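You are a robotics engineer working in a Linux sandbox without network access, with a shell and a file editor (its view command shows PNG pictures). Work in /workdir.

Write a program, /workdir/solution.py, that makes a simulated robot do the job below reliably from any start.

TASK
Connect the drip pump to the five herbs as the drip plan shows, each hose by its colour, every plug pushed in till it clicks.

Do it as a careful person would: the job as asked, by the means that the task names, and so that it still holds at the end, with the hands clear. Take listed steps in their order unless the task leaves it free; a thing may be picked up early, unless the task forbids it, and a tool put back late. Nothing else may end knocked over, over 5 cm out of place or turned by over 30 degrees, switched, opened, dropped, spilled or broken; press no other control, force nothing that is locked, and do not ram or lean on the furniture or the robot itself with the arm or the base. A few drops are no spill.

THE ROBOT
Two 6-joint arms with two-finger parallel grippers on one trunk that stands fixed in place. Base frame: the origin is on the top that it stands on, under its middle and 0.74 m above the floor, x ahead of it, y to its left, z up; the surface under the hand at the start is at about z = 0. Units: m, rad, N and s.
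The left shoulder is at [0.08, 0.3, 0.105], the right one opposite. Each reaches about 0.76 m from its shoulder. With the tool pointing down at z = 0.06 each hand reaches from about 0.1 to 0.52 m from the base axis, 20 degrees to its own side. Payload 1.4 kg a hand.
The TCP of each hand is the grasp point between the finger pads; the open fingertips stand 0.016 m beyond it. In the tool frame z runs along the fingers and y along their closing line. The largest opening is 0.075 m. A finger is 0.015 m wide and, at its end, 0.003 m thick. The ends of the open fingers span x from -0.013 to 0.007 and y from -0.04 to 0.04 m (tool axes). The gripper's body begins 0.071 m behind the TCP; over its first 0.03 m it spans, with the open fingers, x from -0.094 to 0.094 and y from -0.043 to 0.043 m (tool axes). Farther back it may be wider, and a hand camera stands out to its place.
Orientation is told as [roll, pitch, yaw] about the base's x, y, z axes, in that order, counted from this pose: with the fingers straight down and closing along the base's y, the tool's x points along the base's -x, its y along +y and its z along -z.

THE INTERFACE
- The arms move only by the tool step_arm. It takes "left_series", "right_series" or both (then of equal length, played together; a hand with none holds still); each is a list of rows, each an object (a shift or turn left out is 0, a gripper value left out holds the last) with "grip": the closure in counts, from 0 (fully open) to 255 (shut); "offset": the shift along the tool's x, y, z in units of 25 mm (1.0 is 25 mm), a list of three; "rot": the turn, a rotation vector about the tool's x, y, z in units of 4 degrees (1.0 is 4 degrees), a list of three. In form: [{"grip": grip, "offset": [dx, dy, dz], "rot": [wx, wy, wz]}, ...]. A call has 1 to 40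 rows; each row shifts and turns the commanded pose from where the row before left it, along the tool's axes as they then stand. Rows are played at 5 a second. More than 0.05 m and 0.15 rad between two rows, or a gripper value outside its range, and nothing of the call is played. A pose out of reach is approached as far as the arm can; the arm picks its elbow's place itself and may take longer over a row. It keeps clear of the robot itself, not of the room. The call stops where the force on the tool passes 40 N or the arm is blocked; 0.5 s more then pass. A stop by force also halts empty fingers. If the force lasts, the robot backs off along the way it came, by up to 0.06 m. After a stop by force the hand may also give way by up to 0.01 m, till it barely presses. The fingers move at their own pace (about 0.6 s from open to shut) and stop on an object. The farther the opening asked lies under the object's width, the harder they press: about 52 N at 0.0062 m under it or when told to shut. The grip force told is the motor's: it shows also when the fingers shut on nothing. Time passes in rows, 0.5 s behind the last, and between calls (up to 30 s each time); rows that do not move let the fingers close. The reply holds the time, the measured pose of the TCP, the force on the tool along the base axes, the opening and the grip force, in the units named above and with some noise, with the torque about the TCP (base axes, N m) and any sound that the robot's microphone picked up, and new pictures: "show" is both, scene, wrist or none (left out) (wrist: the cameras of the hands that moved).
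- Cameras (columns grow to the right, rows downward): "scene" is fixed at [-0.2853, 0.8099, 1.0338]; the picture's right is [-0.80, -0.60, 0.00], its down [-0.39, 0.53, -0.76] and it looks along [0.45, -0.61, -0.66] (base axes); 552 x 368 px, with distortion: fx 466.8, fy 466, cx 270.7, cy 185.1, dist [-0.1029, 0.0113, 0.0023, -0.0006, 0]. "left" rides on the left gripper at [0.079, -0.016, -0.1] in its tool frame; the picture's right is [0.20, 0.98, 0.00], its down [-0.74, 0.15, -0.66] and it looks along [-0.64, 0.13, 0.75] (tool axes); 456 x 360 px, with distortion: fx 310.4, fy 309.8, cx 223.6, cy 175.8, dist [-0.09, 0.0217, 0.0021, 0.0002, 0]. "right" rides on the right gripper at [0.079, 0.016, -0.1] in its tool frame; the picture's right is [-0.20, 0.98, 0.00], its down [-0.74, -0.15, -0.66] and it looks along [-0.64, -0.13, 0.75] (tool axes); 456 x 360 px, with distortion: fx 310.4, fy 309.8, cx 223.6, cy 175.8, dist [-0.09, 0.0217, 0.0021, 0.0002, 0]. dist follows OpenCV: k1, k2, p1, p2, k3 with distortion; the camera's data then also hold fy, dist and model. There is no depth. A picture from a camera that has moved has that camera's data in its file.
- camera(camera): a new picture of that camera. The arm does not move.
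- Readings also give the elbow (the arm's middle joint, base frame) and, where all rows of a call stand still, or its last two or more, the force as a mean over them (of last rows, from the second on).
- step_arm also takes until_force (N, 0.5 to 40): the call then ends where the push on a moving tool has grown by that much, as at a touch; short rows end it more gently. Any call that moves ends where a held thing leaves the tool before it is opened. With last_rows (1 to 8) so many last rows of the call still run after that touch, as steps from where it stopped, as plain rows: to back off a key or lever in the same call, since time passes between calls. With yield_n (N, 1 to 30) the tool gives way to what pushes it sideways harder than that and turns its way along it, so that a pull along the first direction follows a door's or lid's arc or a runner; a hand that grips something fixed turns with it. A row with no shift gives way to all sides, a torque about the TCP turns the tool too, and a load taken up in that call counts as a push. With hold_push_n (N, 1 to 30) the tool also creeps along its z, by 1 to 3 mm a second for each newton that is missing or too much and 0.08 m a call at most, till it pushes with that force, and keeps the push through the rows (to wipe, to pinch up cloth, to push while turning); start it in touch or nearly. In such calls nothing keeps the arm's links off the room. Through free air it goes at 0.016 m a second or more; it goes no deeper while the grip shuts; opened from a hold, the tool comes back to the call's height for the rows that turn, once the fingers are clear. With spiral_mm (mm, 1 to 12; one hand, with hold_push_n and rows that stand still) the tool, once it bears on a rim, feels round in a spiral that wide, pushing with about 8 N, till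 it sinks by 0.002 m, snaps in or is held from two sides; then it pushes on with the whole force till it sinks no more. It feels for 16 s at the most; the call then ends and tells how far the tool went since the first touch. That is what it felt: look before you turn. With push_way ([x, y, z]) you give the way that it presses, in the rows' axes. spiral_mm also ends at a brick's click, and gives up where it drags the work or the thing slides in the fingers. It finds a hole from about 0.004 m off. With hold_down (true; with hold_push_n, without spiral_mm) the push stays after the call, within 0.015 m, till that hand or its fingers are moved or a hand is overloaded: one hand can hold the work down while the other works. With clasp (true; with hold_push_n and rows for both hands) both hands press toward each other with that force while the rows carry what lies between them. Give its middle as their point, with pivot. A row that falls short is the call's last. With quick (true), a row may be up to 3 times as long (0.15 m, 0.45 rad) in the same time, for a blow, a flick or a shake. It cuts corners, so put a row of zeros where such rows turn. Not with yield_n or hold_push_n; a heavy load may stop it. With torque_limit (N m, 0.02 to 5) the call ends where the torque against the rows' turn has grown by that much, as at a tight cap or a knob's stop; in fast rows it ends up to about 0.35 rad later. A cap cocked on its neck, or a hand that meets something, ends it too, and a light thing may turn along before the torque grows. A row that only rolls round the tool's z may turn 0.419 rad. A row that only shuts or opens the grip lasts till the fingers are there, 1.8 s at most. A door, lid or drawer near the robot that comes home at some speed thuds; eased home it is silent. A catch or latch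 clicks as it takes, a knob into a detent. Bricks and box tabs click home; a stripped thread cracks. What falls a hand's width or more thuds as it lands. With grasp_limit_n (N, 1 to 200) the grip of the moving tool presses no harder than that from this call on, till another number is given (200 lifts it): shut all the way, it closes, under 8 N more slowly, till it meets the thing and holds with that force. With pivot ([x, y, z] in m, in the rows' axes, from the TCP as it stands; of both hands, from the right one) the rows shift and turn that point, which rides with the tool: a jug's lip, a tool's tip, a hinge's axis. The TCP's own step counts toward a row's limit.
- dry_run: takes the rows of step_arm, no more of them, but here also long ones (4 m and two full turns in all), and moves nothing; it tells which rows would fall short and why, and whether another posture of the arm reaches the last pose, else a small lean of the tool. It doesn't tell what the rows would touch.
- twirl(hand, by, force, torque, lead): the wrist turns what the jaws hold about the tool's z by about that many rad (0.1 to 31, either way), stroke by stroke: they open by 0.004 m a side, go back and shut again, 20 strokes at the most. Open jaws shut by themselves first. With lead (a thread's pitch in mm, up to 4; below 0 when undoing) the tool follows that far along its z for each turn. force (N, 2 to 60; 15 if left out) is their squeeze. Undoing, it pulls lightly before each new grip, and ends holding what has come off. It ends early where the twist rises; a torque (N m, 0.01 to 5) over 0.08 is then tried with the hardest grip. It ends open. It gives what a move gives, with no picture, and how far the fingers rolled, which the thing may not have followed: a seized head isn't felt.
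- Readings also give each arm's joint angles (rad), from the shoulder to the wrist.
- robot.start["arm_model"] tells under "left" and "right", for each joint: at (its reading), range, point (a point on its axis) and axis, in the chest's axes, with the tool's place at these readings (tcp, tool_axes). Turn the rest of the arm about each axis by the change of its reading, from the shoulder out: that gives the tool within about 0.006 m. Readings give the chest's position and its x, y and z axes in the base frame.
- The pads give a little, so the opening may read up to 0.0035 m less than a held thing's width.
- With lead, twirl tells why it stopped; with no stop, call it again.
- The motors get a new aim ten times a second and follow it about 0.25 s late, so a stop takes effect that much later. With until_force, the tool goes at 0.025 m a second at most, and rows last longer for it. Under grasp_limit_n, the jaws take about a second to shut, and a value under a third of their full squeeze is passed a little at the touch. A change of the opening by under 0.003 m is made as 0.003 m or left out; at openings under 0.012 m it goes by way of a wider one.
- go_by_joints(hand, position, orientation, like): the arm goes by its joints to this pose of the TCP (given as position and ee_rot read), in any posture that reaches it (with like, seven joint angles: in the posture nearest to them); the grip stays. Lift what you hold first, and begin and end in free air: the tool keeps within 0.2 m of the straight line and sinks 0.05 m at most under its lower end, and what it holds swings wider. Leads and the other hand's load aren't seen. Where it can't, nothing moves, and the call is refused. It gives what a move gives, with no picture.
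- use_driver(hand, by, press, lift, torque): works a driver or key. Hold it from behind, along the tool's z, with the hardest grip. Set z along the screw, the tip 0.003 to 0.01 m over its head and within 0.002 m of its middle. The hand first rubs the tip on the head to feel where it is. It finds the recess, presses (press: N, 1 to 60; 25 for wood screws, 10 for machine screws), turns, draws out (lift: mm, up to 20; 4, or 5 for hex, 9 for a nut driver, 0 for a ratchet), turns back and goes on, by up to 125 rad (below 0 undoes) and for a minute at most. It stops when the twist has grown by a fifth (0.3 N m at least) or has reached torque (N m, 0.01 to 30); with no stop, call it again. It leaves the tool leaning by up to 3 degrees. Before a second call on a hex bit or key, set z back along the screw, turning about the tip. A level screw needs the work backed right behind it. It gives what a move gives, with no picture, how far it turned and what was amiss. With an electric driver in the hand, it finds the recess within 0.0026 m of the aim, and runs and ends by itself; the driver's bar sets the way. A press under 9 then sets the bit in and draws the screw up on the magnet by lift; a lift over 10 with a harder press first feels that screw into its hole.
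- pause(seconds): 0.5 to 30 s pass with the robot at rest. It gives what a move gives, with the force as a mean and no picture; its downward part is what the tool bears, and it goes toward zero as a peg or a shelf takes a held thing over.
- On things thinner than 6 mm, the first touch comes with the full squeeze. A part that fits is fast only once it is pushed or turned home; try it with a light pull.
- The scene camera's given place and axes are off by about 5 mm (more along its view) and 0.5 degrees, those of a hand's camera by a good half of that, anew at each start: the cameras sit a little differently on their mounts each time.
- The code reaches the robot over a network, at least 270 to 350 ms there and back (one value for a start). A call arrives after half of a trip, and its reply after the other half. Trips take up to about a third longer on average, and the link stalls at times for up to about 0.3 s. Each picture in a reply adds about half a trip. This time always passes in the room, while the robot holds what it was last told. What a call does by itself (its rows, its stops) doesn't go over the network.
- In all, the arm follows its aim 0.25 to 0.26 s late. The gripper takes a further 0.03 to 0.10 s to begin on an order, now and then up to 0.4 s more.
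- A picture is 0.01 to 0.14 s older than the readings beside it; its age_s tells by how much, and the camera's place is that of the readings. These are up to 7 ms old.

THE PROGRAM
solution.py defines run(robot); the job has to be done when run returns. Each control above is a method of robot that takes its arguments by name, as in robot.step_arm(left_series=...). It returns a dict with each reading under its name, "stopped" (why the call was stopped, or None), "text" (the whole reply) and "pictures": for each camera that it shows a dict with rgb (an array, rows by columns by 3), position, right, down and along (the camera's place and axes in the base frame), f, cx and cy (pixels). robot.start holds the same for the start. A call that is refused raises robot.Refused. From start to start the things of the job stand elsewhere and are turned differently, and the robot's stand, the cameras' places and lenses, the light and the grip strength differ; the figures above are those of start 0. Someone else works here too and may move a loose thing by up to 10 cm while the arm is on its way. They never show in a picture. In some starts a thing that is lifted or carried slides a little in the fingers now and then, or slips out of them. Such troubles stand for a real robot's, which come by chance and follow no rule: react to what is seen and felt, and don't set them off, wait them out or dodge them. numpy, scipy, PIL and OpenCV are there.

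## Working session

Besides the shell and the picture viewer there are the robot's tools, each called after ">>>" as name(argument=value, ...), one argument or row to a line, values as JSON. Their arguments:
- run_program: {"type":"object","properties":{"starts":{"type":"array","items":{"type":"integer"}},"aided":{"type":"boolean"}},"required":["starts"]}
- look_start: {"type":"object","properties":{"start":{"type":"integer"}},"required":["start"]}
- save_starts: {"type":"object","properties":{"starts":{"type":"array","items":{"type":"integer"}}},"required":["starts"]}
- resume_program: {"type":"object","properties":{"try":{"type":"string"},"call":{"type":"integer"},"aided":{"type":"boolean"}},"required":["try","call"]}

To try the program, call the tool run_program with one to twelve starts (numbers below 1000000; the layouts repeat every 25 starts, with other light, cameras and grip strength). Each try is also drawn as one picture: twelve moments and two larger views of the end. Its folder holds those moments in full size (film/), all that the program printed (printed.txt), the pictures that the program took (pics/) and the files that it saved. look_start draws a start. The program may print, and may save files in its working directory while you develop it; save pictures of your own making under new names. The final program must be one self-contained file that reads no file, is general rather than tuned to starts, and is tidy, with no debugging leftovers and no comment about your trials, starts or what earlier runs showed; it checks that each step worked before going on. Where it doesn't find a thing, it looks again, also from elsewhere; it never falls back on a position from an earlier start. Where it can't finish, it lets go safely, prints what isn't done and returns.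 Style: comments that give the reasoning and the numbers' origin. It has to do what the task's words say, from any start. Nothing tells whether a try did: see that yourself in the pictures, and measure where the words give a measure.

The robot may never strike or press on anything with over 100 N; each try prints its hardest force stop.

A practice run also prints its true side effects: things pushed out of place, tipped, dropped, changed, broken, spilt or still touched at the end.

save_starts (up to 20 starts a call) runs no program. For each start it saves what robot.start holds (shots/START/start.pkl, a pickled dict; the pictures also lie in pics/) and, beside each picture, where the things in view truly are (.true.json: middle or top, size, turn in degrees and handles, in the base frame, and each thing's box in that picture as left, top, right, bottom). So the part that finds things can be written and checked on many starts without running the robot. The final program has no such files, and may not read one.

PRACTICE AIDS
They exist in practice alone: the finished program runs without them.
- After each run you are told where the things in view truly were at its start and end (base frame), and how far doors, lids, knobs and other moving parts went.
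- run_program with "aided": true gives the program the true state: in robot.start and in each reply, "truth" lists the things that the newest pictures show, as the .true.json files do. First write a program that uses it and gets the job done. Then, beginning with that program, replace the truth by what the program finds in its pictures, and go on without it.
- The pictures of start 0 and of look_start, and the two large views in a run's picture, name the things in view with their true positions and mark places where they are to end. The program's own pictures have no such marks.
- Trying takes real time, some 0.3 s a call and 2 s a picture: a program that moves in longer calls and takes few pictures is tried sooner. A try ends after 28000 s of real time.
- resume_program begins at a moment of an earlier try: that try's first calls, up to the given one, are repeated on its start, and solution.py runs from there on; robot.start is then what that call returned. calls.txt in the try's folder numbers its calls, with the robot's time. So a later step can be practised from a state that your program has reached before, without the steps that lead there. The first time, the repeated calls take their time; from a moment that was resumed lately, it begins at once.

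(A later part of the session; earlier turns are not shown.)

```bash
cd /workdir && cat src/35_plan.py src/40_calib.py src/50_motion.py
```

```text
def read_plan(view, panel):
    """{colour: (outlet, pot)} as indices of SOCKETS, or None if the plan doesn't show clearly.

    The plan draws the pump as a dark bar with five outlets and, below it, the racks as two brown
    bars with three pots each, all in their real order. Each line starts and ends upright."""
    # Square-on picture of the board, 1 mm a pixel; its exact distance only changes the scale.
    left, height = np.meshgrid(np.arange(0.38, -0.38, -0.001), np.arange(0.46, 0.14, -0.001))
    points = ((panel.middle + 0.12 * panel.inward) * [1, 1, 0]
              + left[..., None] * panel.left + height[..., None] * UP)
    pixels = view.project(points.reshape(-1, 3)).reshape(*left.shape, 2).astype(np.float32)
    image = cv2.remap(view.rgb, pixels, None, cv2.INTER_LINEAR).astype(np.float32) + 4
    shown = view.margin(pixels) >= 0
    middle = image[120:230, 260:500][shown[120:230, 260:500]]
    if len(middle) < 5000:
        return None
    image /= np.percentile(middle, 70, axis=0)          # the paper becomes 1, 1, 1
    chroma, value = np.log(image[..., ::2] / image[..., 1:2]), image.mean(axis=2)

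    def bars(mask, width, lettering):
        """Boxes (left, top, width, height) of the level bars of about this width, from the left."""
        mask = cv2.morphologyEx((mask & shown).astype(np.uint8), cv2.MORPH_CLOSE, np.ones(lettering))
        mask = cv2.morphologyEx(mask, cv2.MORPH_OPEN, np.ones((15, 71)))
        return sorted(tuple(box[:4]) for box in cv2.connectedComponentsWithStats(mask)[2][1:]
                      if 0.9 < box[2] / width < 1.1 and box[3] < 60)

    pump = bars((value < 0.45) & (chroma[..., 0] < 0.1), 261, (1, 31))
    racks = bars((value < 0.55) & (chroma[..., 0] > 0.2), 127, (17, 17))
    if len(pump) != 1 or len(racks) != 2:
        return None

    def line_at(column, row):
        patch = np.s_[int(row) - 2:int(row) + 3, int(column) - 8:int(column) + 9]
        across, brightness = chroma[patch].mean(axis=0), value[patch].mean(axis=0)
        strongest = across[np.linalg.norm(across, axis=1).argmax()]
        if np.linalg.norm(strongest) > 0.25:
            return max(CHROMA, key=lambda c: strongest @ CHROMA[c] / np.linalg.norm(CHROMA[c]))
        return "white" if brightness.min() < 0.88 * brightness.max() else None     # by its outline

    x, y, width, height = pump[0]
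    tops = [line_at(x + (k + 0.5) * width / 5, y + height + 9) for k in range(5)]
    ends = [line_at(x + (k + 0.5) * width / 3, y - 10) for x, y, width, _ in racks for k in range(3)]
    print("plan", pump, racks, tops, ends)  #DBG
    if any(tops.count(colour) != 1 or ends.count(colour) != 1 for colour in COLOURS):
        return None
    return {colour: (tops.index(colour), len(OUTLETS) + ends.index(colour)) for colour in COLOURS}


# ---------------------------------------------------------------------------- calibration

class Adjustment:
    """Fits the arms' calibrations and the panel's place to the plugs and sockets seen in many
    views. The plugs fix the table's plane, the sockets' spacing fixes the scale, and the open
    fingertips tie each camera to its hand."""

    def __init__(self, arms, views, panel):
        self.arms, self.views, self.panel = arms, views, panel
        self.rings = [find_rings(view) for view in views]
        self.tips = [find_fingertips(view) if view.opening > 0.07 else None for view in views]
        self.ring_marks = [(np.zeros(0, int), np.zeros((0, 2))) for _ in views]
        self.plug_marks = [[] for _ in views]
        self.plugs = []
        seen = [(i, plug) for i, view in enumerate(views) for colour in COLOURS
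                for plug in find_plugs(view, colour, Panel(panel.middle[0] + 0.05, 0, 0))
                if plug.whole and plug.barrel > 0.7 and plug.range < 0.55]
        # Uncalibrated views agree within 0.12 m, and a hose's two ends lie far wider apart.
        for i, plug in sorted(seen, key=lambda item: item[1].range):
            same = [k for k, other in enumerate(self.plugs) if other.colour == plug.colour
                    and np.linalg.norm(other.place - plug.place) < 0.12]
            if not same:
                self.plugs.append(plug)
            self.plug_marks[i].append((same[0] if same else len(self.plugs) - 1, plug.pixel))

    def match_rings(self):
        """Place the row of sockets by vote, then name each ring seen."""
        hits = [view.hit(rings, SOCKET_Z * UP) for view, rings in zip(self.views, self.rings) if len(rings)]
        if sum(map(len, hits)) < 12:
            raise Trouble("too few sockets were seen")
        x = np.median(np.vstack(hits)[:, 0])
        best = None
        for yaw in np.radians(np.arange(-12, 12.1, 1.5)):
            panel = Panel(x, 0, yaw)
            points = np.vstack([view.hit(rings, panel.middle, panel.inward)
                                for view, rings in zip(self.views, self.rings) if len(rings)])
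            along = (points[np.abs(points[:, 2] - SOCKET_Z) < 0.02] - panel.middle) @ panel.left
            for shift in np.arange(-0.2, 0.2, 0.003):
                off = np.abs(along[:, None] - shift - SOCKETS).min(axis=1)
                votes = np.maximum(1 - off / 0.015, 0).sum()
                if best is None or votes > best[0]:
                    best = (votes, Panel(*(panel.middle + shift * panel.left)[:2], yaw))
        self.panel = best[1]
        self.name_rings(0.018)

    def name_rings(self, tolerance):
        sockets = self.panel.socket(slice(None))
        for i, (view, rings) in enumerate(zip(self.views, self.rings)):
            if len(rings):
                points = view.hit(rings, self.panel.middle, self.panel.inward)
                off = np.linalg.norm(points[:, None] - sockets, axis=2)
                near = off.min(axis=1) < tolerance
                self.ring_marks[i] = (off.argmin(axis=1)[near], rings[near])

    def fit(self, *losses):
        """Returns the median error in pixels of each arm's views."""
        size = len(Arm.PRIOR)
        count = size * len(self.arms)
        prior = np.r_[np.tile(Arm.PRIOR, len(self.arms)), self.panel.middle[:2],
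                      self.panel.yaw, np.ravel([[*plug.place[:2], BARREL_R] for plug in self.plugs])]
        # A plug may lie on another hose, so its height is only nearly known.
        spread = np.r_[np.tile(Arm.SPREAD, len(self.arms)), 0.1, 0.1, 0.1,
                       np.tile([0.2, 0.2, 0.0006], len(self.plugs))]
        values = prior.copy()
        values[:count] = np.concatenate([arm.calibration for arm in self.arms])
        posed = {}

        def errors(values):
            sockets = Panel(*values[count:count + 3]).socket(slice(None))
            plugs = values[count + 3:].reshape(-1, 3)
            result = []
            for view, marks, (names, rings), tips in zip(self.views, self.plug_marks, self.ring_marks,
                                                         self.tips):
                calibration = values[size * self.arms.index(view.arm):][:size]
                if posed.get(view) != calibration.tobytes():
                    posed[view] = calibration.tobytes()
                    view.calibrate(calibration)
                points = [sockets[names]] + [plugs[k] for k, _ in marks]
                pixels = [rings] + [pixel for _, pixel in marks]
                if tips is not None:
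                    points.append(view.tool[0] + FINGERTIPS @ view.tool[1].T)
                    pixels.append(tips)
                result.append((view.project(np.vstack(points)) - np.vstack(pixels)).ravel())
            return result

        # Marks are good to half a pixel; the robust loss drops a plug that was moved meanwhile.
        for loss in losses:
            values = least_squares(lambda v: np.r_[np.concatenate(errors(v)) / 0.5, (v - prior) / spread],
                                   values, x_scale=np.minimum(spread, 0.01), loss=loss, f_scale=2.5,
                                   max_nfev=15, ftol=1e-4).x
        for k, arm in enumerate(self.arms):
            arm.calibration = values[size * k:size * (k + 1)]
        self.panel = Panel(*values[count:count + 3])
        for plug, place in zip(self.plugs, values[count + 3:].reshape(-1, 3)):
            plug.place = place
        left = errors(values)
        return [np.median(np.abs(np.concatenate([e for e, view in zip(left, self.views) if view.arm is arm])))
                for arm in self.arms]

    def run(self):
        self.fit("linear", "soft_l1", "cauchy")
        self.match_rings()
        self.fit("soft_l1", "cauchy")
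        self.name_rings(0.005)
        return self.fit("cauchy")


# ---------------------------------------------------------------------------- motion

OPEN, SHUT = 0, 255


def grip_for(opening):
    return int(round(255 * (1 - opening / 0.075)))


class Rig:
    """Moves the arms through true poses, clear of the table and the panel, and takes pictures."""

    def __init__(self, robot):
        self.robot = robot
        self.arms = [Arm(robot.start, name) for name in ("left", "right")]
        self.panel = Panel(0.41, 0.0, 0.0)      # a cautious bound until it has been seen
        self.reply = robot.start
        self.heard = ""
        self.tether = None              # where the hose in hand is plugged in, and its free length
        self.log, self.tag = [], ""  #DBG

    def other(self, arm):
        return self.arms[1 - self.arms.index(arm)]

    def take(self, reply):
        self.reply = reply
        self.heard += "".join(line for line in reply["text"].splitlines() if line.startswith("heard"))
        for arm in self.arms:
            arm.note(reply)
        self.record()  #DBG
        return reply

    def step(self, arm, rows, **options):
        try:
            return self.take(self.robot.step_arm(**{arm.name + "_series": rows}, **options))
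        except self.robot.Refused as refusal:
            self.reset_aim(arm)
            raise Trouble(f"the robot refused a move: {refusal}") from refusal

    def record(self):  #DBG
        self.log.append(dict(self.reply, aims=[a.aim for a in self.arms], commands=[a.command for a in self.arms], slacks=[a.slack for a in self.arms], cals=[a.calibration.copy() for a in self.arms], tabs=[a.table_colour for a in self.arms], panel=(*self.panel.middle[:2], self.panel.yaw), tag=getattr(self, "tag", "")))  #DBG
  #DBG
    @staticmethod
    def rows(start, goal, step, turn_step):
        """Rows of at most these lengths that lead straight from one read pose to another."""
        (place, axes), rows = start, []
        rotation = turn_vector(axes.T @ goal[1])
        count = int(max(np.linalg.norm(goal[0] - place) / step, np.linalg.norm(rotation) / turn_step)) + 1
        for _ in range(count):
            rows.append({"offset": (axes.T @ (goal[0] - place) / count / 0.025).tolist(),
                         "rot": (rotation / count / np.radians(4)).tolist()})
            axes = axes @ turn(rotation / count)
        return rows

    def follow(self, arm, path, grip=None, rest=0, look=False, step=0.045, **options):
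        """Command these postures in turn, in rows of at most step; rest adds rows that stand still.
        With look, it returns the hand camera's View."""
        rows, arm.parked = [], False
        for q in path:
            goal = arm.chain(q)[:2]
            rows += self.rows(arm.aim, goal, step, 0.14)
            arm.slack = np.clip(arm.slack + q - arm.command, -Arm.FRICTION, Arm.FRICTION)
            arm.command, arm.aim = q, goal
        rows = rows + [{} for _ in range(rest)] or [{}]
        if grip is not None:
            rows[0]["grip"] = grip
        while rows:
            now, rows = rows[:40], rows[40:]
            reply = self.step(arm, now, show="wrist" if look and not rows else "none", **options)
            if reply["stopped"] or "out of reach" in reply["text"]:
                self.reset_aim(arm)
                raise Trouble(f"the {arm.name} arm {reply['stopped'] or 'fell short of its goal'}")
        return self.look(arm) if look else None

    def admits(self, arm, path):
        """Whether the robot, which knows its own shape, would follow this path to its end."""
        poses = [arm.aim] + [arm.chain(q)[:2] for q in path[::-1 - len(path) // 40][::-1]]
        rows = [row for start, goal in zip(poses, poses[1:]) for row in self.rows(start, goal, 1, 4)]
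        try:
            return "fall short" not in self.robot.dry_run(**{arm.name + "_series": rows})["text"]
        except self.robot.Refused:      # longer than it will think through
            return False

    def look(self, arm):
        pictures = self.reply["pictures"]
        if arm.name not in pictures:
            pictures = self.robot.camera(camera=arm.name)["pictures"]
            self.reply = dict(self.reply, pictures=pictures); self.record()  #DBG
        return View(pictures[arm.name], arm)

    def reset_aim(self, arm):
        """Rows are relative to a commanded pose that the robot doesn't tell, and a stop changes it.
        One absolute move, to where the hand is, makes it known again."""
        reply = self.reply
        arm.aim_at_reading()
        try:
            self.take(self.robot.go_by_joints(hand=arm.name, position=reply[arm.name + "_position"],
                                              orientation=reply[arm.name + "_ee_rot"],
                                              like=reply[arm.name + "_joint angles"]))
        except self.robot.Refused as refusal:
            print(f"The {arm.name} arm's aim stays as it is: {refusal}")

    def clearance(self, arm, q, opening=0.03):
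        """The hand's least distances from the panel and the robot's three feet, and from the table."""
        points = arm.outline(q, opening)
        feet = [(a.points[0, :2], 0.06) for a in self.arms] + [(np.zeros(2), 0.045)]
        room = min(np.maximum(np.linalg.norm(points[:, :2] - middle, axis=1) - radius,
                              points[:, 2] - 0.16).min() for middle, radius in feet)
        return min(self.panel.clearance(points).min(), room), points[:, 2].min()

    def line(self, arm, q, place, axes, spacing=0.02):
        """Joint readings along a straight line from posture q to a true pose."""
        start, start_axes = arm.true_pose(q)
        rotation = turn_vector(axes @ start_axes.T)
        count = int(max(np.linalg.norm(place - start) / spacing, np.linalg.norm(rotation) / 0.13)) + 1
        path = []
        for share in np.arange(1, count + 1) / count:
            q, _ = arm.solve(start + share * (place - start), turn(share * rotation) @ start_axes, q)
            path.append(q)
        return path

    def slide(self, arm, place, axes, **options):
        """A straight move to a true pose; the hand ends a few millimetres short."""
        return self.follow(arm, self.line(arm, arm.q, place, axes, spacing=0.04), **options)

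    def settle(self, arm, place, axes, tolerance=0.001, tries=3):
        """A short straight move to a true pose, with each joint's friction taken up first, repeated
        till the readings agree. Returns what is still missing."""
        for attempt in range(tries):
            path = self.line(arm, arm.q, place, axes)
            move = path[-1] - arm.q
            # Joints that are right to about 0.2 mm at the fingers are left alone.
            wanted = np.abs(move) > [0.0006, 0.0006, 0.0006, 0.0012, 0.0012, 0.008]
            lead = arm.command - arm.q + wanted * (Arm.FRICTION * np.sign(move) - arm.slack)
            self.follow(arm, [q + lead for q in [arm.q] + path], rest=2)
            now, now_axes = arm.pose
            miss = place - now
            if np.linalg.norm(miss) > 0.003: print("      settle", np.round(miss * 1000, 1), np.round(np.degrees(turn_vector(axes @ now_axes.T)), 1), np.round(arm.force))  #DBG
            if np.linalg.norm(miss) < tolerance or np.linalg.norm(miss) > 0.008 and attempt:
                break                   # there, or blocked
        return miss

    def sweep(self, arm, start, goal, straight):
        """Postures from start to goal, by the joints; with straight, the TCP keeps to a line."""
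        ends = arm.true_pose(start)[0], arm.true_pose(goal)[0]
        count = int(max(np.abs(goal - start).max() / 0.12, np.linalg.norm(ends[1] - ends[0]) / 0.04)) + 1
        path = []
        for share in np.arange(1, count + 1) / count:
            q = start + share * (goal - start)
            if straight:
                q, _ = arm.solve(ends[0] + share * (ends[1] - ends[0]), arm.true_pose(q)[1], q)
            path.append(q)
        return path

    def raised(self, arm, q, height, room=0.035):
        """The posture near q with the hand at least that high, and that far back from the panel."""
        place, axes = arm.true_pose(q)
        points = arm.outline(q, 0.03)
        shift = (max(0.0, height - points[:, 2].min()) * UP
                 - max(0.0, room - self.panel.clearance(points).min()) * self.panel.inward)
        return arm.solve(place + shift, axes, q)[0]

    def route(self, arm, goal, height=0.08):
        """A path to a posture, or None: up and back from the panel, across at a height that clears
        the seated plugs, then down."""
        if np.abs(arm.command - arm.q).max() > 0.04:    # the aim drifts by about 1 mm a call
            self.reset_aim(arm)
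        first, last = self.raised(arm, arm.q, height), self.raised(arm, goal, height)
        middle = arm.reach(np.array([0.26, 0.2 * arm.side, 0.15]), hand_axes(0, np.radians(25)))[0]
        tight = []
        for stops, straight in (([], True), ([], False), ([middle], True), ([middle], False)):
            stops = [first] + stops + [last]
            across = [q for a, b in zip(stops, stops[1:]) for q in self.sweep(arm, a, b, straight)]
            room, lowest = np.min([self.clearance(arm, q) for q in across], axis=0)
            if room < 0.002 or lowest < 0.02 or not all(self.within_tether(arm.true_pose(q)[0]) for q in across):
                print("   no route", round(room, 3), round(lowest, 3))  #DBG
                continue
            path = self.sweep(arm, arm.q, first, True) + across + self.sweep(arm, last, goal, True)
            path = [q for before, q in zip([arm.q] + path, path) if np.abs(q - before).max() > 1e-3] or [goal]
            spare = min(room - 0.012, lowest - height + 0.015)
            if spare < 0:
                tight.append((spare, path))
            elif self.admits(arm, path):
                return path
            else: print("   not admitted", self.tag)  #DBG
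        if tight: print("   tight route", [round(float(o[0]), 3) for o in tight])  #DBG
        return next((path for _, path in sorted(tight, key=lambda option: -option[0])
                     if self.admits(arm, path)), None)

    def within_tether(self, places, slack=0.0):
        if not self.tether:
            return np.ones(np.shape(places)[:-1], bool)
        anchor, length = self.tether
        return np.linalg.norm(places - anchor, axis=-1) < length - slack

    def travel(self, arm, goal, height=0.08, **options):
        self.park(self.other(arm))
        path = self.route(arm, goal, height)
        if not path:
            raise Trouble(f"the {arm.name} arm has no clear way")
        return self.follow(arm, path, **options)

    def park(self, arm):
        """Swing an arm aside, stretched so far that its elbow leaves the middle too."""
        if not arm.parked:
            aside = arm.reach(np.array([0.2, 0.54 * arm.side, 0.19]), hand_axes(1.0 * arm.side, 0.4))[0]
            path = self.route(arm, aside, 0.09)
            if not path:
                raise Trouble(f"the {arm.name} arm has no clear way aside")
            self.follow(arm, path)
            arm.parked = True
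```

```bash
cd /workdir && cat src/60_hand.py
```

```text
# ---------------------------------------------------------------------------- handling one plug

# Around a plug the fingers open only this far, so as not to take a neighbouring hose with it.
AJAR = 0.023
# Grips in N. The pads' friction is about 1, so the table turns a plug in a loose grip, and a light
# one slips at some 15 N, long before a snagged hose tears. Only the push needs the full one.
LOOSE, LIGHT, FULL = 1.5, 8, 200
# From this tilt the camera sees a plug's pin over its barrel, and the wrist can take most headings.
STEEP = np.radians(22)
# At the sockets' height the hand can lean back this far before its camera nears the table.
FLATTEST = np.radians(55)
# A plug whose pin has found the hole stops this far short of home, till it is pushed hard.
DETENT = 0.005


class Grasp:
    """Where a plug's middle sits in the tool frame, and which way its pin points there."""

    def __init__(self, seat, axis, reverse=False, roll=0.0):
        self.seat, self.axis, self.reverse, self.roll = seat, axis, reverse, roll

    @classmethod
    def planned(cls, tilt=TILT, roll=0.0, reverse=False, depth=0.0055, room=0.0055):
        """The hand leans back by tilt and sideways by roll. The pads take the barrel's rear half and
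        reach depth below its middle, or as far as the lower finger can with that much room."""
        up = np.array([-np.sin(tilt), 0, -np.cos(tilt)])
        forward = np.array([-np.cos(tilt), 0, np.sin(tilt)])
        if roll:
            depth = min(depth, (room - 0.011 * abs(np.sin(roll))) / np.cos(roll))
        return cls(np.array([0.007, 0, 0.016]) + depth * up + (0.004 + 0.003 * np.cos(tilt)) * forward,
                   -forward if reverse else forward, reverse, roll)

    @property
    def tilt(self):
        forward = -self.axis if self.reverse else self.axis
        return np.arctan2(forward[2], -forward[0])

    def laid_down(self, plug=None):
        """How the hand stands to lay down its load, or a plug that it is yet to take with this grasp.
        However that sits, the fingers and the camera clear the table."""
        pitch = (-plug.pitch if self.reverse else plug.pitch) if plug else 0
        return Grasp.planned(np.clip(self.tilt - pitch, 0, TILT), reverse=self.reverse, depth=0.002)

    def measured(self, plug, tool):
        """This grasp as it turned out, from the plug's pose and the tool's."""
        return Grasp(tool[1].T @ (plug.place - tool[0]), tool[1].T @ plug.axis, self.reverse)

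    def pose(self, place, yaw):
        """The tool's pose with the plug lying level at this place."""
        up = np.cross(self.axis, [0, -1.0 if self.reverse else 1.0, 0])
        up /= np.linalg.norm(up)
        axes = turn(yaw * UP) @ turn([self.roll, 0, 0]) @ np.array([self.axis, np.cross(up, self.axis), up])
        return place - axes @ self.seat, axes

    def plug(self, colour, tool):
        return Plug(colour, tool[0] + tool[1] @ self.seat, tool[1] @ self.axis)


def flattening(tilt):
    """The grasps by way of which a plug held at this tilt is pressed flat. A larger step than these
    would push it up between the fingers instead of turning it."""
    return [Grasp.planned(step, depth=0.007) for step in (0, TILT / 2, TILT) if step > tilt + 0.07 or step == TILT]


def show(p): return '%s %s yaw %.0f pitch %.1f q %.2f' % (p.colour, np.round(p.place * 1000), np.degrees(p.yaw), np.degrees(p.pitch), getattr(p, 'quality', 0))  #DBG
def showg(g): return 'seat %s tilt %.1f skew %.1f roll %.0f%s' % (np.round(g.seat * 1000, 1), np.degrees(g.tilt), np.degrees(g.axis[1]), np.degrees(g.roll), ' rev' * g.reverse)  #DBG
  #DBG
  #DBG
class Hand:
    """What one arm can do with a plug."""

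    def __init__(self, rig, arm):
        self.rig, self.arm = rig, arm
        self.grasp = None               # set while something is between the shut fingers
        self.sockets = {}               # where this hand's camera saw the sockets from close by

    def posture(self, grasp, plug, room=0.005):
        """The posture for this grasp of a plug on the table, if it can be had from above with that
        much room. Where room is asked for, the joints keep 0.15 rad in reserve, too."""
        rig, arm = self.rig, self.arm
        place, axes = grasp.pose(plug.place, plug.yaw)
        q, miss = arm.reach(place, axes)
        reserve = np.minimum(q - arm.limits[:, 0], arm.limits[:, 1] - q).min()
        if miss > 0.002 or room and reserve < 0.15 or rig.clearance(arm, q, AJAR)[0] < room:
            return None
        above, miss = arm.solve(place + 0.05 * UP, axes, q)
        if miss > 0.01 or rig.clearance(arm, above, AJAR)[0] < room - 0.004:
            return None
        points = arm.outline(q, AJAR)
        if points[4:, 2].min() < 0.003:
            return None
        points = points[:14]            # the fingers; points between their corners count, too
        between = (points[:, None] + np.linspace(0, 1, 5)[:, None, None, None] * (points - points[:, None]))
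        return q if rig.panel.plug_clearance(between.reshape(-1, 3)) > room - 0.001 else None

    def twist(self, place, yaw):
        """How far a heading is from that of the arm, seen from above, when it reaches for a place."""
        return abs(wrap(yaw - self.arm.bearing(place)))

    def can_get_to(self, grasp, plug):
        """As posture, but also asks the robot, for which the other arm has to make way."""
        q = self.posture(grasp, plug)
        if q is None:
            return False
        rig = self.rig
        tether, rig.tether = rig.tether, None       # the way there is made with empty hands
        rig.park(rig.other(self.arm))
        path, rig.tether = rig.route(self.arm, q), tether
        return path is not None

    def serves(self, index, grasp=Grasp.planned(), room=0.001):
        """Whether a plug held like this can be pushed home in that socket."""
        panel = self.rig.panel
        q, miss = self.arm.reach(*grasp.pose(panel.socket(index) - BARREL_HALF * panel.inward, panel.yaw))
        return miss < 0.002 and self.rig.clearance(self.arm, q, AJAR)[0] > room

    def hover(self, grasp, plug, opening=AJAR):
        """Go above a plug and look at it, steeply if possible, so that its pin shows."""
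        rig, arm = self.rig, self.arm
        q = arm.reach(*grasp.pose(plug.place, plug.yaw))[0]
        for tilt in np.linspace(min(STEEP, grasp.tilt), grasp.tilt, 3):
            place, axes = Grasp.planned(tilt, grasp.roll, grasp.reverse).pose(plug.place, plug.yaw)
            above, miss = arm.solve(place + 0.055 * UP, axes, q)
            if miss < 0.01:
                break
        rig.tag = "hover"  #DBG
        return rig.travel(arm, rig.raised(arm, above, 0.0, 0.01), grip=grip_for(opening), rest=2, look=True)

    def approach(self, grasp, plug, height):
        """Bring the fingers to this height over their place at the plug."""
        if self.posture(grasp, plug, room=0.0) is None:
            raise Trouble(f"the {plug.colour} plug does not lie where it can be taken like this")
        place, axes = grasp.pose(plug.place, plug.yaw)
        # Fingers that touch something are not corrected: pressing would make them slide on closing.
        return self.rig.settle(self.arm, place + height * UP, axes, 0.002, tries=2 if height else 1)

    def squeeze(self, force):
        """A weak grip stalls where the fingertips rub on the table, so it is only eased afterwards."""
        for limit in sorted({FULL, force}, reverse=True):
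            self.rig.follow(self.arm, [], grip=SHUT, rest=1, grasp_limit_n=limit)

    def shut_on(self, grasp, plug, force):
        self.rig.tag = "shut"  #DBG
        self.squeeze(force)
        if not self.holds_plug():
            print("   gap", self.arm.opening)  #DBG
            raise Trouble(f"the fingers did not close on the {plug.colour} plug alone")
        # Closing centres the plug between the fingers and turns it square to them.
        self.grasp = grasp.measured(plug, self.arm.pose)
        self.grasp.seat[1] = self.grasp.axis[1] = 0
        self.grasp.axis /= np.linalg.norm(self.grasp.axis)
        print("   expect ", showg(self.grasp), "gap", self.arm.opening)  #DBG

    def holds_plug(self):
        return 0.0125 < self.arm.opening < 0.018      # the pads give, so a barrel reads 0.0145

    def pick(self, grasp, plug):
        """Take a plug from the table, starting from hover."""
        self.rig.tag = "near"  #DBG
        self.approach(grasp, plug, 0.018)
        if not grasp.reverse and abs(plug.pitch) < 0.35:
            # A last look, in nearly the final posture, takes out what the calibration has missed.
            # That is mostly sideways, by the wrist's play.
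            view, aside = self.rig.look(self.arm), heading(plug.yaw + np.pi / 2)
            near = max((fit_plug(view, plug.shifted(step * aside), np.array([0.002, 0.002, 0.0012, 0.04, 0.02]))
                        for step in (0, -0.007, 0.007)), key=lambda fit: fit.quality)
            print("   near", show(near))  #DBG
            if near.quality > 0.38:
                plug, off = near, abs((near.place - plug.place) @ aside)
                if off > 0.003:
                    self.approach(grasp, plug, 0.018)
        self.rig.tag = "down"  #DBG
        miss = self.approach(grasp, plug, 0)
        print("   miss", np.round(miss * 1000, 1))  #DBG
        self.shut_on(grasp, plug, LIGHT)

    def lower(self, place, axes, height=0.08):
        rig, arm = self.rig, self.arm
        rig.tag = "put"  #DBG
        rig.travel(arm, arm.reach(place + 0.02 * UP, axes)[0], height)
        rig.slide(arm, place, axes, rest=1, step=0.007)

    def put_down(self, spot, height=0.08):
        self.lower(*self.grasp.laid_down().pose(spot.place, spot.yaw), height)
        self.let_go()

    def press_flat(self, spot):
        """Turn a steeply taken plug in the fingers to the tilt that the panel needs, by pressing it
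        on a bare spot of the table. It is never let go, as its hose would swing it round."""
        rig, arm = self.rig, self.arm
        for i, flat in enumerate(flattening(self.grasp.tilt)):
            place, axes = flat.pose(spot.place, spot.yaw)
            if i:
                rig.slide(arm, place + 0.008 * UP, axes, rest=1)
            else:
                self.lower(place + 0.007 * UP, axes)
            # Straight down the arm gives 0.25 mm per newton, so this presses with some 12 N.
            rig.tag = "flat"  #DBG
            rig.slide(arm, place - 0.003 * UP, axes, rest=2, step=0.005, grip=SHUT, grasp_limit_n=LOOSE)
            print("   pressed", np.round((arm.pose[0] - place) * 1000, 1), "grip", rig.reply[arm.name + "_grasp_force"], "F", np.round(arm.force), [(t["centre"][2], t["tilt"]) for t in rig.reply.get("truth", []) if t["name"] == spot.colour + " plug" and np.linalg.norm(t["centre"] - spot.place) < 0.04])  #DBG
            self.shut_on(flat, Plug(spot.colour, flat.plug(None, arm.pose).place, spot.axis), LIGHT)
            rig.slide(arm, place + 0.01 * UP, axes)

    def let_go(self):
        rig, arm = self.rig, self.arm
        self.grasp = rig.tether = None
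        rig.follow(arm, [], grip=grip_for(AJAR), rest=1)
        place, axes = arm.pose
        rig.tag = "away"  #DBG
        rig.slide(arm, place + 0.035 * UP - 0.012 * rig.panel.inward, axes, rest=1)

    def before(self, socket, gap, shift=np.zeros(3)):
        """The tool's pose with the pin's end that far in front of a socket."""
        panel = self.rig.panel
        return self.grasp.pose(socket - (PIN_END + gap) * panel.inward + shift, panel.yaw)

    def line_up(self, colour, index, taken):
        """Measure the socket and the plug, which may have slid since it was taken, in one picture."""
        rig, arm, panel = self.rig, self.arm, self.rig.panel
        socket = panel.socket(index)
        # From a little below and aside the camera sees the whole ring over the plug.
        place, axes = self.before(socket, 0.012, -0.012 * UP - 0.0067 * arm.side * panel.left)
        rig.tag = "carry"  #DBG
        if np.linalg.norm(place - arm.pose[0]) > 0.04:
            rig.travel(arm, arm.reach(place + 0.012 * UP - 0.008 * panel.inward, axes)[0])
        self.squeeze(FULL)
        rig.tag = "low"  #DBG
        rig.settle(arm, place, axes, 0.003, tries=2)
        if not self.holds_plug():
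            raise Trouble(f"the {colour} plug has slipped from the fingers")
        view = rig.look(arm)
        # Its distance hardly shows from behind. A carried plug ends some 4 mm back from where it was taken.
        guess, spread = taken.plug(colour, view.tool), np.array([0.001, 0.0007, 0.0015, 0.012, 0.008])
        guess = guess.shifted(-0.004 * guess.axis)
        plug = fit_plug(view, guess, spread, True)
        if plug.quality < 0.43:         # weak for a plug in hand: it may have slid out of that range
            slid = max((fit_plug(view, guess.shifted(ahead * guess.axis + up * UP), spread, True)
                        for ahead in (-0.008, -0.003, 0.003, 0.008) for up in (-0.005, 0.002)), key=lambda fit: fit.quality)
            print("   slid?", "q %.2f -> %.2f" % (plug.quality, slid.quality), np.round((slid.place - guess.place) * 1000, 1))  #DBG
            if slid.quality > plug.quality + 0.04:
                plug = slid
        # From behind the pitch shows only to 2 degrees, so only a clear change is believed.
        turned = fit_plug(view, plug, np.array([0.001, 0.0004, 0.0012, 0.012, 0.1]), True)
        print("   in hand", showg(taken.measured(plug, view.tool)), "q %.2f" % plug.quality, "turned %.1f q %.2f" % (np.degrees(turned.pitch - plug.pitch), turned.quality), self.truth(view, plug))  #DBG
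        if abs(turned.pitch - plug.pitch) > np.radians(4.5) and turned.quality > plug.quality + 0.03:
            plug = turned
        self.grasp = taken.measured(plug, view.tool)
        offset, quality = fit_sockets(view, panel, socket[None], np.array([0.001, 0.003, 0.003]))
        print("   ring", np.round(offset * 1000, 1), "q %.2f" % quality)  #DBG
        self.sockets[index] = socket + offset * (quality > 0.3)
        # The tank's and the plants' room is drawn generously, and 4 mm of that may be used up.
        if plug.quality < 0.33 or not self.serves(index, self.grasp, -0.004):
            raise Trouble(f"the {colour} plug sits badly in the fingers")
        return self.sockets[index]

    def truth(self, view, plug):  #DBG
        T = [t for t in self.rig.reply.get("truth", []) if t["name"] == plug.colour + " plug"]  #DBG
        if not T: return ""  #DBG
        t = min(T, key=lambda t: np.linalg.norm(t["centre"] - plug.place))  #DBG
        mid = np.array(t["centre"]) - 0.0035 * plug.axis - [0.4305 - self.rig.panel.middle[0], 0, 0]  #DBG
        return "ERR %s pitch %.1f" % (np.round((plug.place - mid) * 1000), np.degrees(plug.pitch) - t.get("tilt", 90) + 90)  #DBG
  #DBG
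    def feel_into(self, socket, shift):
        """Let the pin find the hole, starting that far off it. Returns whether it seems to have."""
        rig, arm = self.rig, self.arm
        rig.tag = "before"  #DBG
        rig.settle(arm, *self.before(socket, 0.007, shift), 0.0012)
        rig.tag = "spiral"  #DBG
        reply = rig.step(arm, [{}] * 3, hold_push_n=8, spiral_mm=4, push_way=self.grasp.axis.tolist())
        rig.reset_aim(arm)
        went = np.array(reply.get(f"the {arm.name} tool went since the first touch", np.zeros(3)))
        print("   spiral", "sank" if "sank" in (reply["stopped"] or "") else reply["stopped"], self.tell(socket), np.round(went * 1000, 1))  #DBG
        # On the panel's face the give of wrist and pads comes to 3.5 mm at most, and the pin slides off.
        sunk = reply["stopped"] or went @ rig.panel.inward > 0.0038
        return "snap" in rig.heard or sunk and self.astray(socket) < 0.009

    def astray(self, socket):
        """How far the pin's end seems to be from a socket's axis."""
        plug = self.grasp.plug(None, self.arm.pose)
        return np.linalg.norm(np.cross(plug.place + PIN_END * plug.axis - socket, self.rig.panel.inward))

    def tell(self, socket, bend=0):  #DBG
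        place, axes = self.arm.true_pose(self.arm.q - bend)  #DBG
        tip = place + axes @ (self.grasp.seat + PIN_END * self.grasp.axis)  #DBG
        twist = turn_vector(axes @ self.before(socket, 0)[1].T)  #DBG
        return "tip %s twist %s F %s %s" % (np.round((tip - socket) * 1000, 1), np.round(np.degrees(twist), 1), np.round(self.arm.force), self.rig.heard)  #DBG
  #DBG
    def push(self, socket, forces):
        """Push with these forces in turn till the plug clicks. It jams when tilted by 4 degrees and
        the wrist is soft, so each joint is commanded beyond its place by what the force bends it."""
        rig, arm, panel = self.rig, self.arm, self.rig.panel
        pin = self.grasp.seat + PIN_END * self.grasp.axis
        straight = self.before(socket, 0)[1]
        bend, trim = np.zeros(6), np.zeros(3)

        def press(force, leans):
            nonlocal bend, trim
            place, axes = arm.true_pose(arm.q - bend)
            tip, path = place + axes @ pin, []
            for lean in leans + [np.zeros(3)]:
                goal = turn(trim + lean) @ straight
                q = arm.solve(tip - goal @ pin, goal, arm.q)[0]
                _, _, points, directions = arm.chain(q)
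                lever = np.cross(directions, tip - points) @ panel.inward
                # The robot stops when a joint trails its command by 0.4 rad.
                torque = lever * min(force, 0.34 / np.abs(lever / Arm.STIFFNESS).max())
                bend = Arm.FLEX * torque
                path += [q + torque / Arm.STIFFNESS + bend] * (2 if leans else 1)
            rig.follow(arm, path, rest=1, step=0.012)
            left = turn_vector(straight @ arm.true_pose(arm.q - bend)[1].T)
            trim = np.clip(trim + 0.4 * left, -0.06, 0.06)
            print("     F", force, "rock" * bool(leans), self.tell(socket, bend), np.round(np.degrees(trim), 1))  #DBG

        rig.tag = "push"  #DBG
        # Friction holds a slightly cocked pin; rocking by 3 degrees walks it in.
        rocking = [0.05 * way for way in (UP, panel.left, -UP, -panel.left)]
        try:
            for force, leans in [(f, leans) for f in forces for leans in ([[], rocking] if f > 15 else [[]])]:
                if "snap" in rig.heard or not self.holds_plug():
                    break
                press(force, leans)
            press(2, [])                # enough to stay put while the fingers open
        except Trouble as trouble:      # the stop has taken the force off
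            print(f"The push ended early: {trouble}.")
        return "snap" in rig.heard

    def insert(self, colour, index):
        """Push the plug in hand into its socket. Returns whether it clicked; if not, it is in the hole."""
        taken, panel = self.grasp, self.rig.panel
        # The wrist dips under the push, so the pin finds the hole from 1 mm below to 4 mm above, and
        # from 1.5 mm aside. Further tries start around that; the wrist's play is mostly to the middle.
        for outward, up in ((0.0005, 0.0025), (0.002, 0.004), (-0.001, 0.001), (0.002, 0.0), (-0.001, 0.005)):
            socket = self.line_up(colour, index, taken)
            self.rig.heard = ""
            if self.feel_into(socket, outward * self.arm.side * panel.left + up * UP) or not self.draw_back():
                # Push fits take up to 25 N. More than 21 N takes a flatter hand than the table allows.
                if self.push(socket, (4, 10, 16, 21)):
                    return True
                # A pin that isn't in its hole slides off under the push.
                if not self.holds_plug() or self.astray(socket) < 0.005 or not self.draw_back():
                    return False
        raise Trouble(f"the {colour} plug does not find its hole")

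    def draw_back(self):
        """Take the pin off the panel. Returns False if it sticks in a hole."""
        rig, arm, panel = self.rig, self.arm, self.rig.panel
        rig.tag = "out"  #DBG
        for _ in range(2):
            plug = self.grasp.plug(None, arm.pose)
            if panel.gap(plug.place) > PIN_END + 0.004:
                break
            rig.slide(arm, *self.grasp.pose(plug.place - 0.014 * panel.inward, panel.yaw), rest=2, step=0.008)
            print("   out lag", np.round(arm.command - arm.q, 3), self.tell(plug.place + PIN_END * plug.axis))  #DBG
            if np.abs(arm.command - arm.q).max() > 0.06:        # some 6 N bend the wrist that far
                rig.reset_aim(arm)
                return False
        return True

    def press_home(self, colour, index):
        """Take a plug that sits in its hole anew, square to the socket and with the hand flatter,
        which shortens the wrist's lever by a quarter, and push hard. Returns whether it clicked."""
        rig, arm, panel = self.rig, self.arm, self.rig.panel
        socket = self.sockets.get(index, panel.socket(index))
        plug = Plug(colour, socket - (BARREL_HALF + DETENT) * panel.inward, panel.inward)
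        grasp = Grasp.planned(FLATTEST, depth=0.007)
        place, axes = grasp.pose(plug.place, plug.yaw)
        rig.tag = "regrasp"  #DBG
        if self.grasp:
            self.grasp = None
            rig.follow(arm, [], grip=grip_for(AJAR), rest=1)
        else:
            rig.travel(arm, arm.reach(place + 0.03 * UP, axes)[0], grip=grip_for(AJAR))
            rig.settle(arm, place + 0.018 * UP, axes, 0.002, tries=2)
        miss = rig.settle(arm, place, axes, 0.0012)
        print("   regrasp miss", np.round(miss * 1000, 1))  #DBG
        rig.look(arm)  #DBG
        self.shut_on(grasp, plug, FULL)
        rig.heard = ""
        clicked = self.push(socket, (5, 11, 17, 22, 26, 30))
        self.let_go()
        return clicked
```

```bash
cd /workdir && sed -n 1,290p src/80_job.py
```

```text
# ---------------------------------------------------------------------------- the job

# Left-hand poses (x, y, z, yaw and tilt in degrees), mirrored for the right hand, that show the
# table and the sockets with every joint in several positions. The first three have open fingers.
SURVEY = [(0.20, 0.20, 0.12, -50, 6), (0.20, 0.30, 0.10, -30, 0), (0.22, 0.36, 0.08, 17, 0),
          (0.20, 0.30, 0.15, 10, 15), (0.32, 0.30, 0.08, 0, 40), (0.26, 0.20, 0.13, -35, 15),
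          (0.17, 0.12, 0.19, -65, 20), (0.26, -0.04, 0.08, -60, 38), (0.26, 0.00, 0.14, -5, 20),
          (0.32, 0.04, 0.08, 0, 40), (0.22, 0.04, 0.14, 45, 12), (0.27, 0.27, 0.10, 55, 30)]
# Places to look at when a plug isn't where it was expected; each view covers about 0.3 m.
SEARCH = [np.array([x, y, 0.0]) for x in (0.33, 0.18) for y in (-0.48, -0.24, 0.0, 0.24, 0.48)]
# How far the hand may lean sideways to get at a plug, in degrees: readily, and if it has to.
EASY_ROLLS, HARD_ROLLS = [0, 12], [22, 30]

# A plug takes one step if all goes well, and some four if it has to be drawn out and handed over.
STEPS, ROUNDS = 10, 3
# The whole job takes some 1000 s. What has not worked in three times that long is left undone.
PATIENCE = 3000


class Job:
    def __init__(self, robot):
        self.rig = Rig(robot)
        self.hands = [Hand(self.rig, arm) for arm in self.rig.arms]
        self.plan = {}
        self.expected = {}      # for each socket of the plan: where its plug was last seen or taken
        self.clicked = set()    # the sockets whose plugs were heard to click
        self.missed = 0         # how often in a row the plug at hand could not be taken
        self.awkward = set()    # the sockets whose plugs have given trouble

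    @property
    def panel(self):
        return self.rig.panel

    # ------------------------------------------------------------------ looking

    def tour(self, arm, lift):
        """The survey's pictures of one arm, taken that much higher."""
        views = []
        self.rig.tag = "survey"  #DBG
        for i, (x, y, z, yaw, tilt) in enumerate(SURVEY):
            q, _ = arm.reach(np.array([x, y * arm.side, z + lift]),
                             hand_axes(np.radians(yaw) * arm.side, np.radians(tilt)))
            with tolerating("Leaving out a picture"):
                views.append(self.rig.travel(arm, q, 0.07, grip=OPEN if i < 3 else SHUT, rest=2, look=True))
        colours = [colour for colour in map(View.table_colour, views) if colour is not None]
        if len(views) < len(SURVEY) - 3 or not colours:
            raise Trouble(f"the {arm.name} hand's camera has seen too little")
        arm.table_colour = np.median(colours, axis=0)
        return views

    def survey(self):
        """Calibrate both arms and find the panel; returns the plugs seen."""
        rig = self.rig
        for arm in rig.arms:            # the hands start over the racks, close to the plan's board
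            with tolerating("Drawing back all the same"):
                rig.slide(arm, np.array([0.27, 0.28 * arm.side, 0.16]), hand_axes(0, np.radians(12)), rest=2)
            rig.reset_aim(arm)
        for lift in (0.0, 0.015, 0.03):
            with tolerating("Looking round again"):
                for arm in rig.arms:
                    arm.calibration = Arm.PRIOR.copy()
                adjustment = Adjustment(rig.arms, [view for arm in rig.arms for view in self.tour(arm, lift)],
                                        rig.panel)
                errors = adjustment.run()
                print("fit", np.round(errors, 2), adjustment.panel.middle, adjustment.panel.yaw)  #DBG
                if max(errors) > 0.7:   # twice what the marks' grain leaves
                    raise Trouble("the pictures do not agree")
                rig.panel = adjustment.panel
                return adjustment.plugs
        raise Trouble("the arms could not be calibrated")

    def read_plan(self):
        self.rig.tag = "plan"  #DBG
        for tilt, aside in ((59, 0.18), (56, 0.18), (62, 0.18), (59, 0.12)):
            for arm in sorted(self.rig.arms, key=lambda arm: arm.parked):
                # From up here the whole plan fits between the fingertips and the picture's edge.
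                place = np.array([0.2, self.panel.middle[1] + aside * arm.side, 0.38])
                q, _ = arm.reach(place, hand_axes(-2.4 * aside * arm.side, np.radians(tilt)))
                with tolerating("Looking at the plan from elsewhere"):
                    plan = read_plan(self.rig.travel(arm, q, grip=SHUT, rest=2, look=True), self.panel)
                    if plan:
                        return plan
        raise Trouble("the drip plan could not be read")

    def views_of(self, place):
        """Pictures of a place from above, each from another side."""
        rig = self.rig
        for arm in sorted(rig.arms, key=lambda arm: arm.parked):
            bearing = arm.bearing(place)
            for yaw in (0.6 * bearing, 0.6 * bearing + 0.9 * arm.side, 0.6 * bearing - 0.9 * arm.side):
                # This puts the place 0.3 m from the camera, just short of the open fingertips.
                axes = hand_axes(yaw, np.radians(10))
                q, miss = arm.reach(place * [1, 1, 0] - 0.07 * heading(yaw) + 0.15 * UP, axes)
                if miss < 0.02 and rig.clearance(arm, q, 0.075)[0] > 0.02:
                    rig.tag = "find"  #DBG
                    rig.park(rig.other(arm))
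                    path = rig.route(arm, q)
                    if path:
                        yield rig.follow(arm, path, grip=OPEN, rest=1, look=True)

    def loose_plugs(self, view, index):
        """The plugs on the table that may be the one for this socket, the likeliest first."""
        colour, other = self.hose_of(index)
        plugs = [plug for plug in find_plugs(view, colour, self.panel) if self.panel.gap(plug.place) > 0]
        if other in self.panel.seated:      # seen from above, a seated plug seems to lie on the table
            seated = self.panel.socket(other) - np.outer([0.005, 0.025], self.panel.inward)
            width = 2 * BARREL_R * view.focal / np.linalg.norm(seated[0] - view.place)
            plugs = [plug for plug in plugs
                     if np.linalg.norm(view.project(seated) - plug.pixel, axis=1).min() > width]
        else:                           # of two loose ends, each points to its own socket's side
            side = np.sign(SOCKETS[index] - SOCKETS[other]) * self.panel.left
            plugs = [plug for plug in plugs if np.linalg.norm(plug.place - self.expected[index])
                     < np.linalg.norm(plug.place - self.expected[other]) + 0.3 * plug.axis @ side]
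        return sorted(plugs, key=lambda plug: np.linalg.norm(plug.place - self.expected[index])
                      + 0.1 * (3 - plug.barrel - plug.pin - plug.collar))

    def find(self, index):
        """The loose plug for a socket, as it lies now; None if it isn't on the open table."""
        colour, other = self.hose_of(index)
        expected, views = self.expected[index], []

        def sighting(place, count):
            for view in itertools.islice(self.views_of(place), count):
                views.append(view)
                for plug in self.loose_plugs(view, index):
                    return plug
            return None

        places = sorted(SEARCH, key=lambda place: np.linalg.norm(place - expected))
        for place, count in [(expected, 3)] + [(place, 1) for place in places]:
            plug = sighting(place, count)
            if plug and not (plug.whole and plug.range < 0.38):     # too far off to tell its way
                self.expected[index] = plug.place
                plug = sighting(plug.place, 3)
            self.expected[index] = plug.place if plug else expected
            if plug:
                print("  found", show(plug), "match %.2f %.2f %.2f" % (plug.barrel, plug.pin, plug.collar), "moved %.0f" % (1000 * np.linalg.norm(plug.place - expected)))  #DBG
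                return self.triangulate(plug) if index in self.awkward else plug
        # It is hidden or off the table, beyond the last of its hose that shows.
        stretches = [stretch.place for view in views for stretch in find_hose(view, colour, self.panel)]
        spans = [np.linalg.norm(place - self.expected[other]) for place in stretches]
        self.expected[index] = max(((span, place) for span, place in zip(spans, stretches) if 0.1 < span < HOSE_LENGTH),
                                   key=lambda item: item[0], default=(0, expected))[1]
        print("  not found; hose ends at", np.round(self.expected[index] * 1000), len(stretches))  #DBG
        return None

    def triangulate(self, plug):
        """One view misplaces a plug that doesn't lie on the table, so look from two more sides."""
        views = (view for view in self.views_of(plug.place) if np.linalg.norm(view.place - plug.view.place) > 0.08)
        views = [plug.view, *itertools.islice(views, 2)]
        if len(views) > 1:
            found = locate_plug(views, plug)
            print("  located", show(found), np.round(found.shares, 2), self.hands[0].truth(None, found))  #DBG
            if found.aloft and sorted(found.shares)[-2] > 0.55:
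                return found
        return plug

    # ------------------------------------------------------------------ planning

    def hose_of(self, index):
        """The colour that belongs in a socket, and the socket of that hose's other end."""
        return next((colour, sum(ends) - index) for colour, ends in self.plan.items() if index in ends)

    def grasps(self, plug, hands, tilts, rolls, **options):
        """Hands and grasps that can take a plug, in the order of these rolls (degrees) and tilts.
        Next to the panel or to an arm's foot the hand has to lean away."""
        for roll in np.radians([way * roll for roll in rolls for way in ((1, -1) if roll else (1,))]):
            for tilt in tilts:
                grasp = Grasp.planned(tilt, roll, **options)
                for hand in sorted(hands, key=lambda hand: hand.arm.parked):
                    if hand.can_get_to(grasp, plug):
                        yield hand, grasp

    def choose(self, plug, index, setbacks):
        """A hand and grasp for a plug, a spot to take it to, if any, and whether that hand goes on
        to the socket. For that it has to reach the socket and take the plug from behind."""
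        servers = [hand for hand in self.hands if hand.serves(index)]
        others = [hand for hand in self.hands if hand not in servers]
        if plug.pitch > np.radians(45):
            # Its hose lets a rearing plug yield by 25 degrees, so the heading can partly suit the arm.
            suits = heading(np.mean([hand.arm.bearing(plug.place) for hand in servers or others]))
            aside = np.cross(UP, plug.axis + 0.4 * suits)
            plug.axis = np.cross(np.cross(aside, plug.axis), aside)
            plug.axis /= np.linalg.norm(plug.axis)
        if setbacks % 2 == 0 and not plug.aloft:        # after a setback the other way gets its turn
            for hand, grasp in self.grasps(plug, servers, [TILT], [0]):
                return hand, grasp, None, True
        fallback = None
        for rolls in (EASY_ROLLS, HARD_ROLLS):
            for hands, reverse in ((servers, False), (others, False), (servers, True), (others, True)):
                onward = hands is servers and not reverse
                tilts = np.array([STEEP, STEEP / 3, TILT])
                if plug.aloft:          # as far as the hand can, it follows the plug's pitch
                    tilts = [*np.clip(tilts + (-plug.pitch if reverse else plug.pitch), 0, FLATTEST), TILT, STEEP]
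                # Pressing flat pushes the plug further up between the fingers, so that needs room.
                ways = self.grasps(plug, hands, dict.fromkeys(tilts), rolls, reverse=reverse,
                                   depth=0.003 if onward and not plug.aloft else 0.0055)
                for hand, grasp in itertools.islice(ways, 1):
                    spot = (self.pressing_spot(hand, grasp, plug) if onward
                            else self.handover_spot(hand, grasp, plug, index, servers))
                    if spot:
                        return hand, grasp, spot, onward
                    fallback = fallback or (hand, grasp)
        if fallback:                    # at least nearer to the socket
            nearer = Plug(plug.colour, self.panel.socket(index) - 0.17 * self.panel.inward, plug.axis)
            hand, grasp = fallback
            return hand, grasp, self.resting_spot(hand, grasp.laid_down(plug), nearer), False
        return None

    def lies_open(self, plug):
        """Whether some hand can readily take a plug."""
        return any(hand.posture(Grasp.planned(tilt, way * np.radians(roll), reverse), plug) is not None
                   for roll in EASY_ROLLS for way in (1, -1) for tilt in (STEEP, STEEP / 3, TILT)
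                   for reverse in (False, True) for hand in self.hands)

    def spots(self, colour, near, yaw, view=None):
        """Places and headings on the open table, within the tether's reach. First come those nearest
        to a place and to yaw(places), and on which a view shows no other hose."""
        places = np.array([(x, y, BARREL_R) for x in np.arange(0.18, 0.35, 0.015)
                           for y in np.arange(-0.48, 0.49, 0.015)])
        places = places[self.rig.within_tether(places, 0.05)]
        yaws = np.radians(np.arange(-135, 136, 15))
        # A turn by 0.1 rad counts like a shift by 0.01 m, and a hose in the way like 0.2 m.
        cost = (np.linalg.norm(places - near, axis=1)[:, None]
                + 0.1 * np.abs(wrap(yaws - np.reshape(yaw(places), (-1, 1)))))
        if view and len(places):
            taken = np.max([shade for name, shade in view.shades.items() if name != colour], axis=0)
            taken = cv2.GaussianBlur(taken, (0, 0), 0.01 * view.focal / 0.28)
            for along in (-0.018, 0, 0.018):
                points = places[:, None] + along * heading(yaws, 0 * yaws).T
                pixels = view.project(points.reshape(-1, 3)).reshape(*cost.shape, 2).astype(np.float32)
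                cost += 0.4 * cv2.remap(taken, pixels, None, cv2.INTER_LINEAR, borderValue=0.15)
        tried = []
        for i, k in zip(*np.unravel_index(np.argsort(cost, axis=None), cost.shape)):
            if not any(k == j and np.linalg.norm(places[i] - place) < 0.04 for place, j in tried):
                tried.append((places[i], k))
                yield Plug(colour, places[i], heading(yaws[k]))

    def pressing_spot(self, hand, grasp, plug):
        """Where a hand can press a plug flat, with the wrist well inside its range."""
        steps = flattening(-np.inf if plug.aloft else grasp.tilt)
        return next((spot for spot in self.spots(plug.colour, plug.place, lambda _: plug.yaw, plug.view)
                     if hand.twist(spot.place, spot.yaw) < np.radians(60)
                     and all(hand.posture(step, spot, 0.02) is not None for step in steps)), None)

    def handover_spot(self, hand, grasp, plug, index, servers):
        """Where a hand can leave a plug for one that seats it. Once let go, the plug turns to point
        away from the hose's other end, give or take the 25 degrees left here of the wrist's 110."""
        end, socket = self.expected[self.hose_of(index)[1]], self.panel.socket(index)
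        # Pushed far back along itself, the hose would kink.
        span = min(np.linalg.norm(plug.place - end), np.linalg.norm(socket - end)) - 0.08

        def away(places):
            return np.arctan2(*(places - end).T[1::-1])

        for spot in self.spots(plug.colour, socket - 0.17 * self.panel.inward, away, plug.view):
            sprung = Plug(plug.colour, spot.place, heading(away(spot.place)))
            takers = [server for server in servers if server.twist(spot.place, sprung.yaw) < np.radians(85)]
            if (takers and abs(wrap(spot.yaw - sprung.yaw)) < np.radians(50)
                    and np.linalg.norm(spot.place - end) > span
                    and hand.posture(grasp.laid_down(plug), spot, 0.015) is not None
                    and any(taker.posture(Grasp.planned(STEEP), sprung, 0.015) is not None for taker in takers)):
                return spot
        return None

    def resting_spot(self, hand, grasp, plug):
        """The spot nearest to a place and heading where a hand can lay down what it holds."""
        for spot in self.spots(plug.colour, plug.place, lambda _: plug.yaw):
            if hand.posture(grasp, spot, 0.02) is not None:
                return spot
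        raise Trouble(f"there is no room to lay the {plug.colour} hose down")

    # ------------------------------------------------------------------ doing

    def tether(self, index):
        """Keep the hand within the hose's length of its other end, if that is plugged in."""
        other = self.hose_of(index)[1]
        anchor = self.panel.socket(other) - 0.04 * self.panel.inward
        self.rig.tether = (anchor, HOSE_LENGTH + 0.02) if other in self.panel.seated else None

    def moved(self, index, place):
        """Note that a plug was taken to this place, drawing its hose's other end after it."""
        other = self.hose_of(index)[1]
        self.expected[index] = place
        span = self.expected[other] - place
        if other not in self.panel.seated:
            self.expected[other] = place + span * min(1.0, 0.42 / np.linalg.norm(span))

    def tug(self, index, plug):
        """Draw a plug that can't be taken, or isn't on the table, into the open by its hose."""
```

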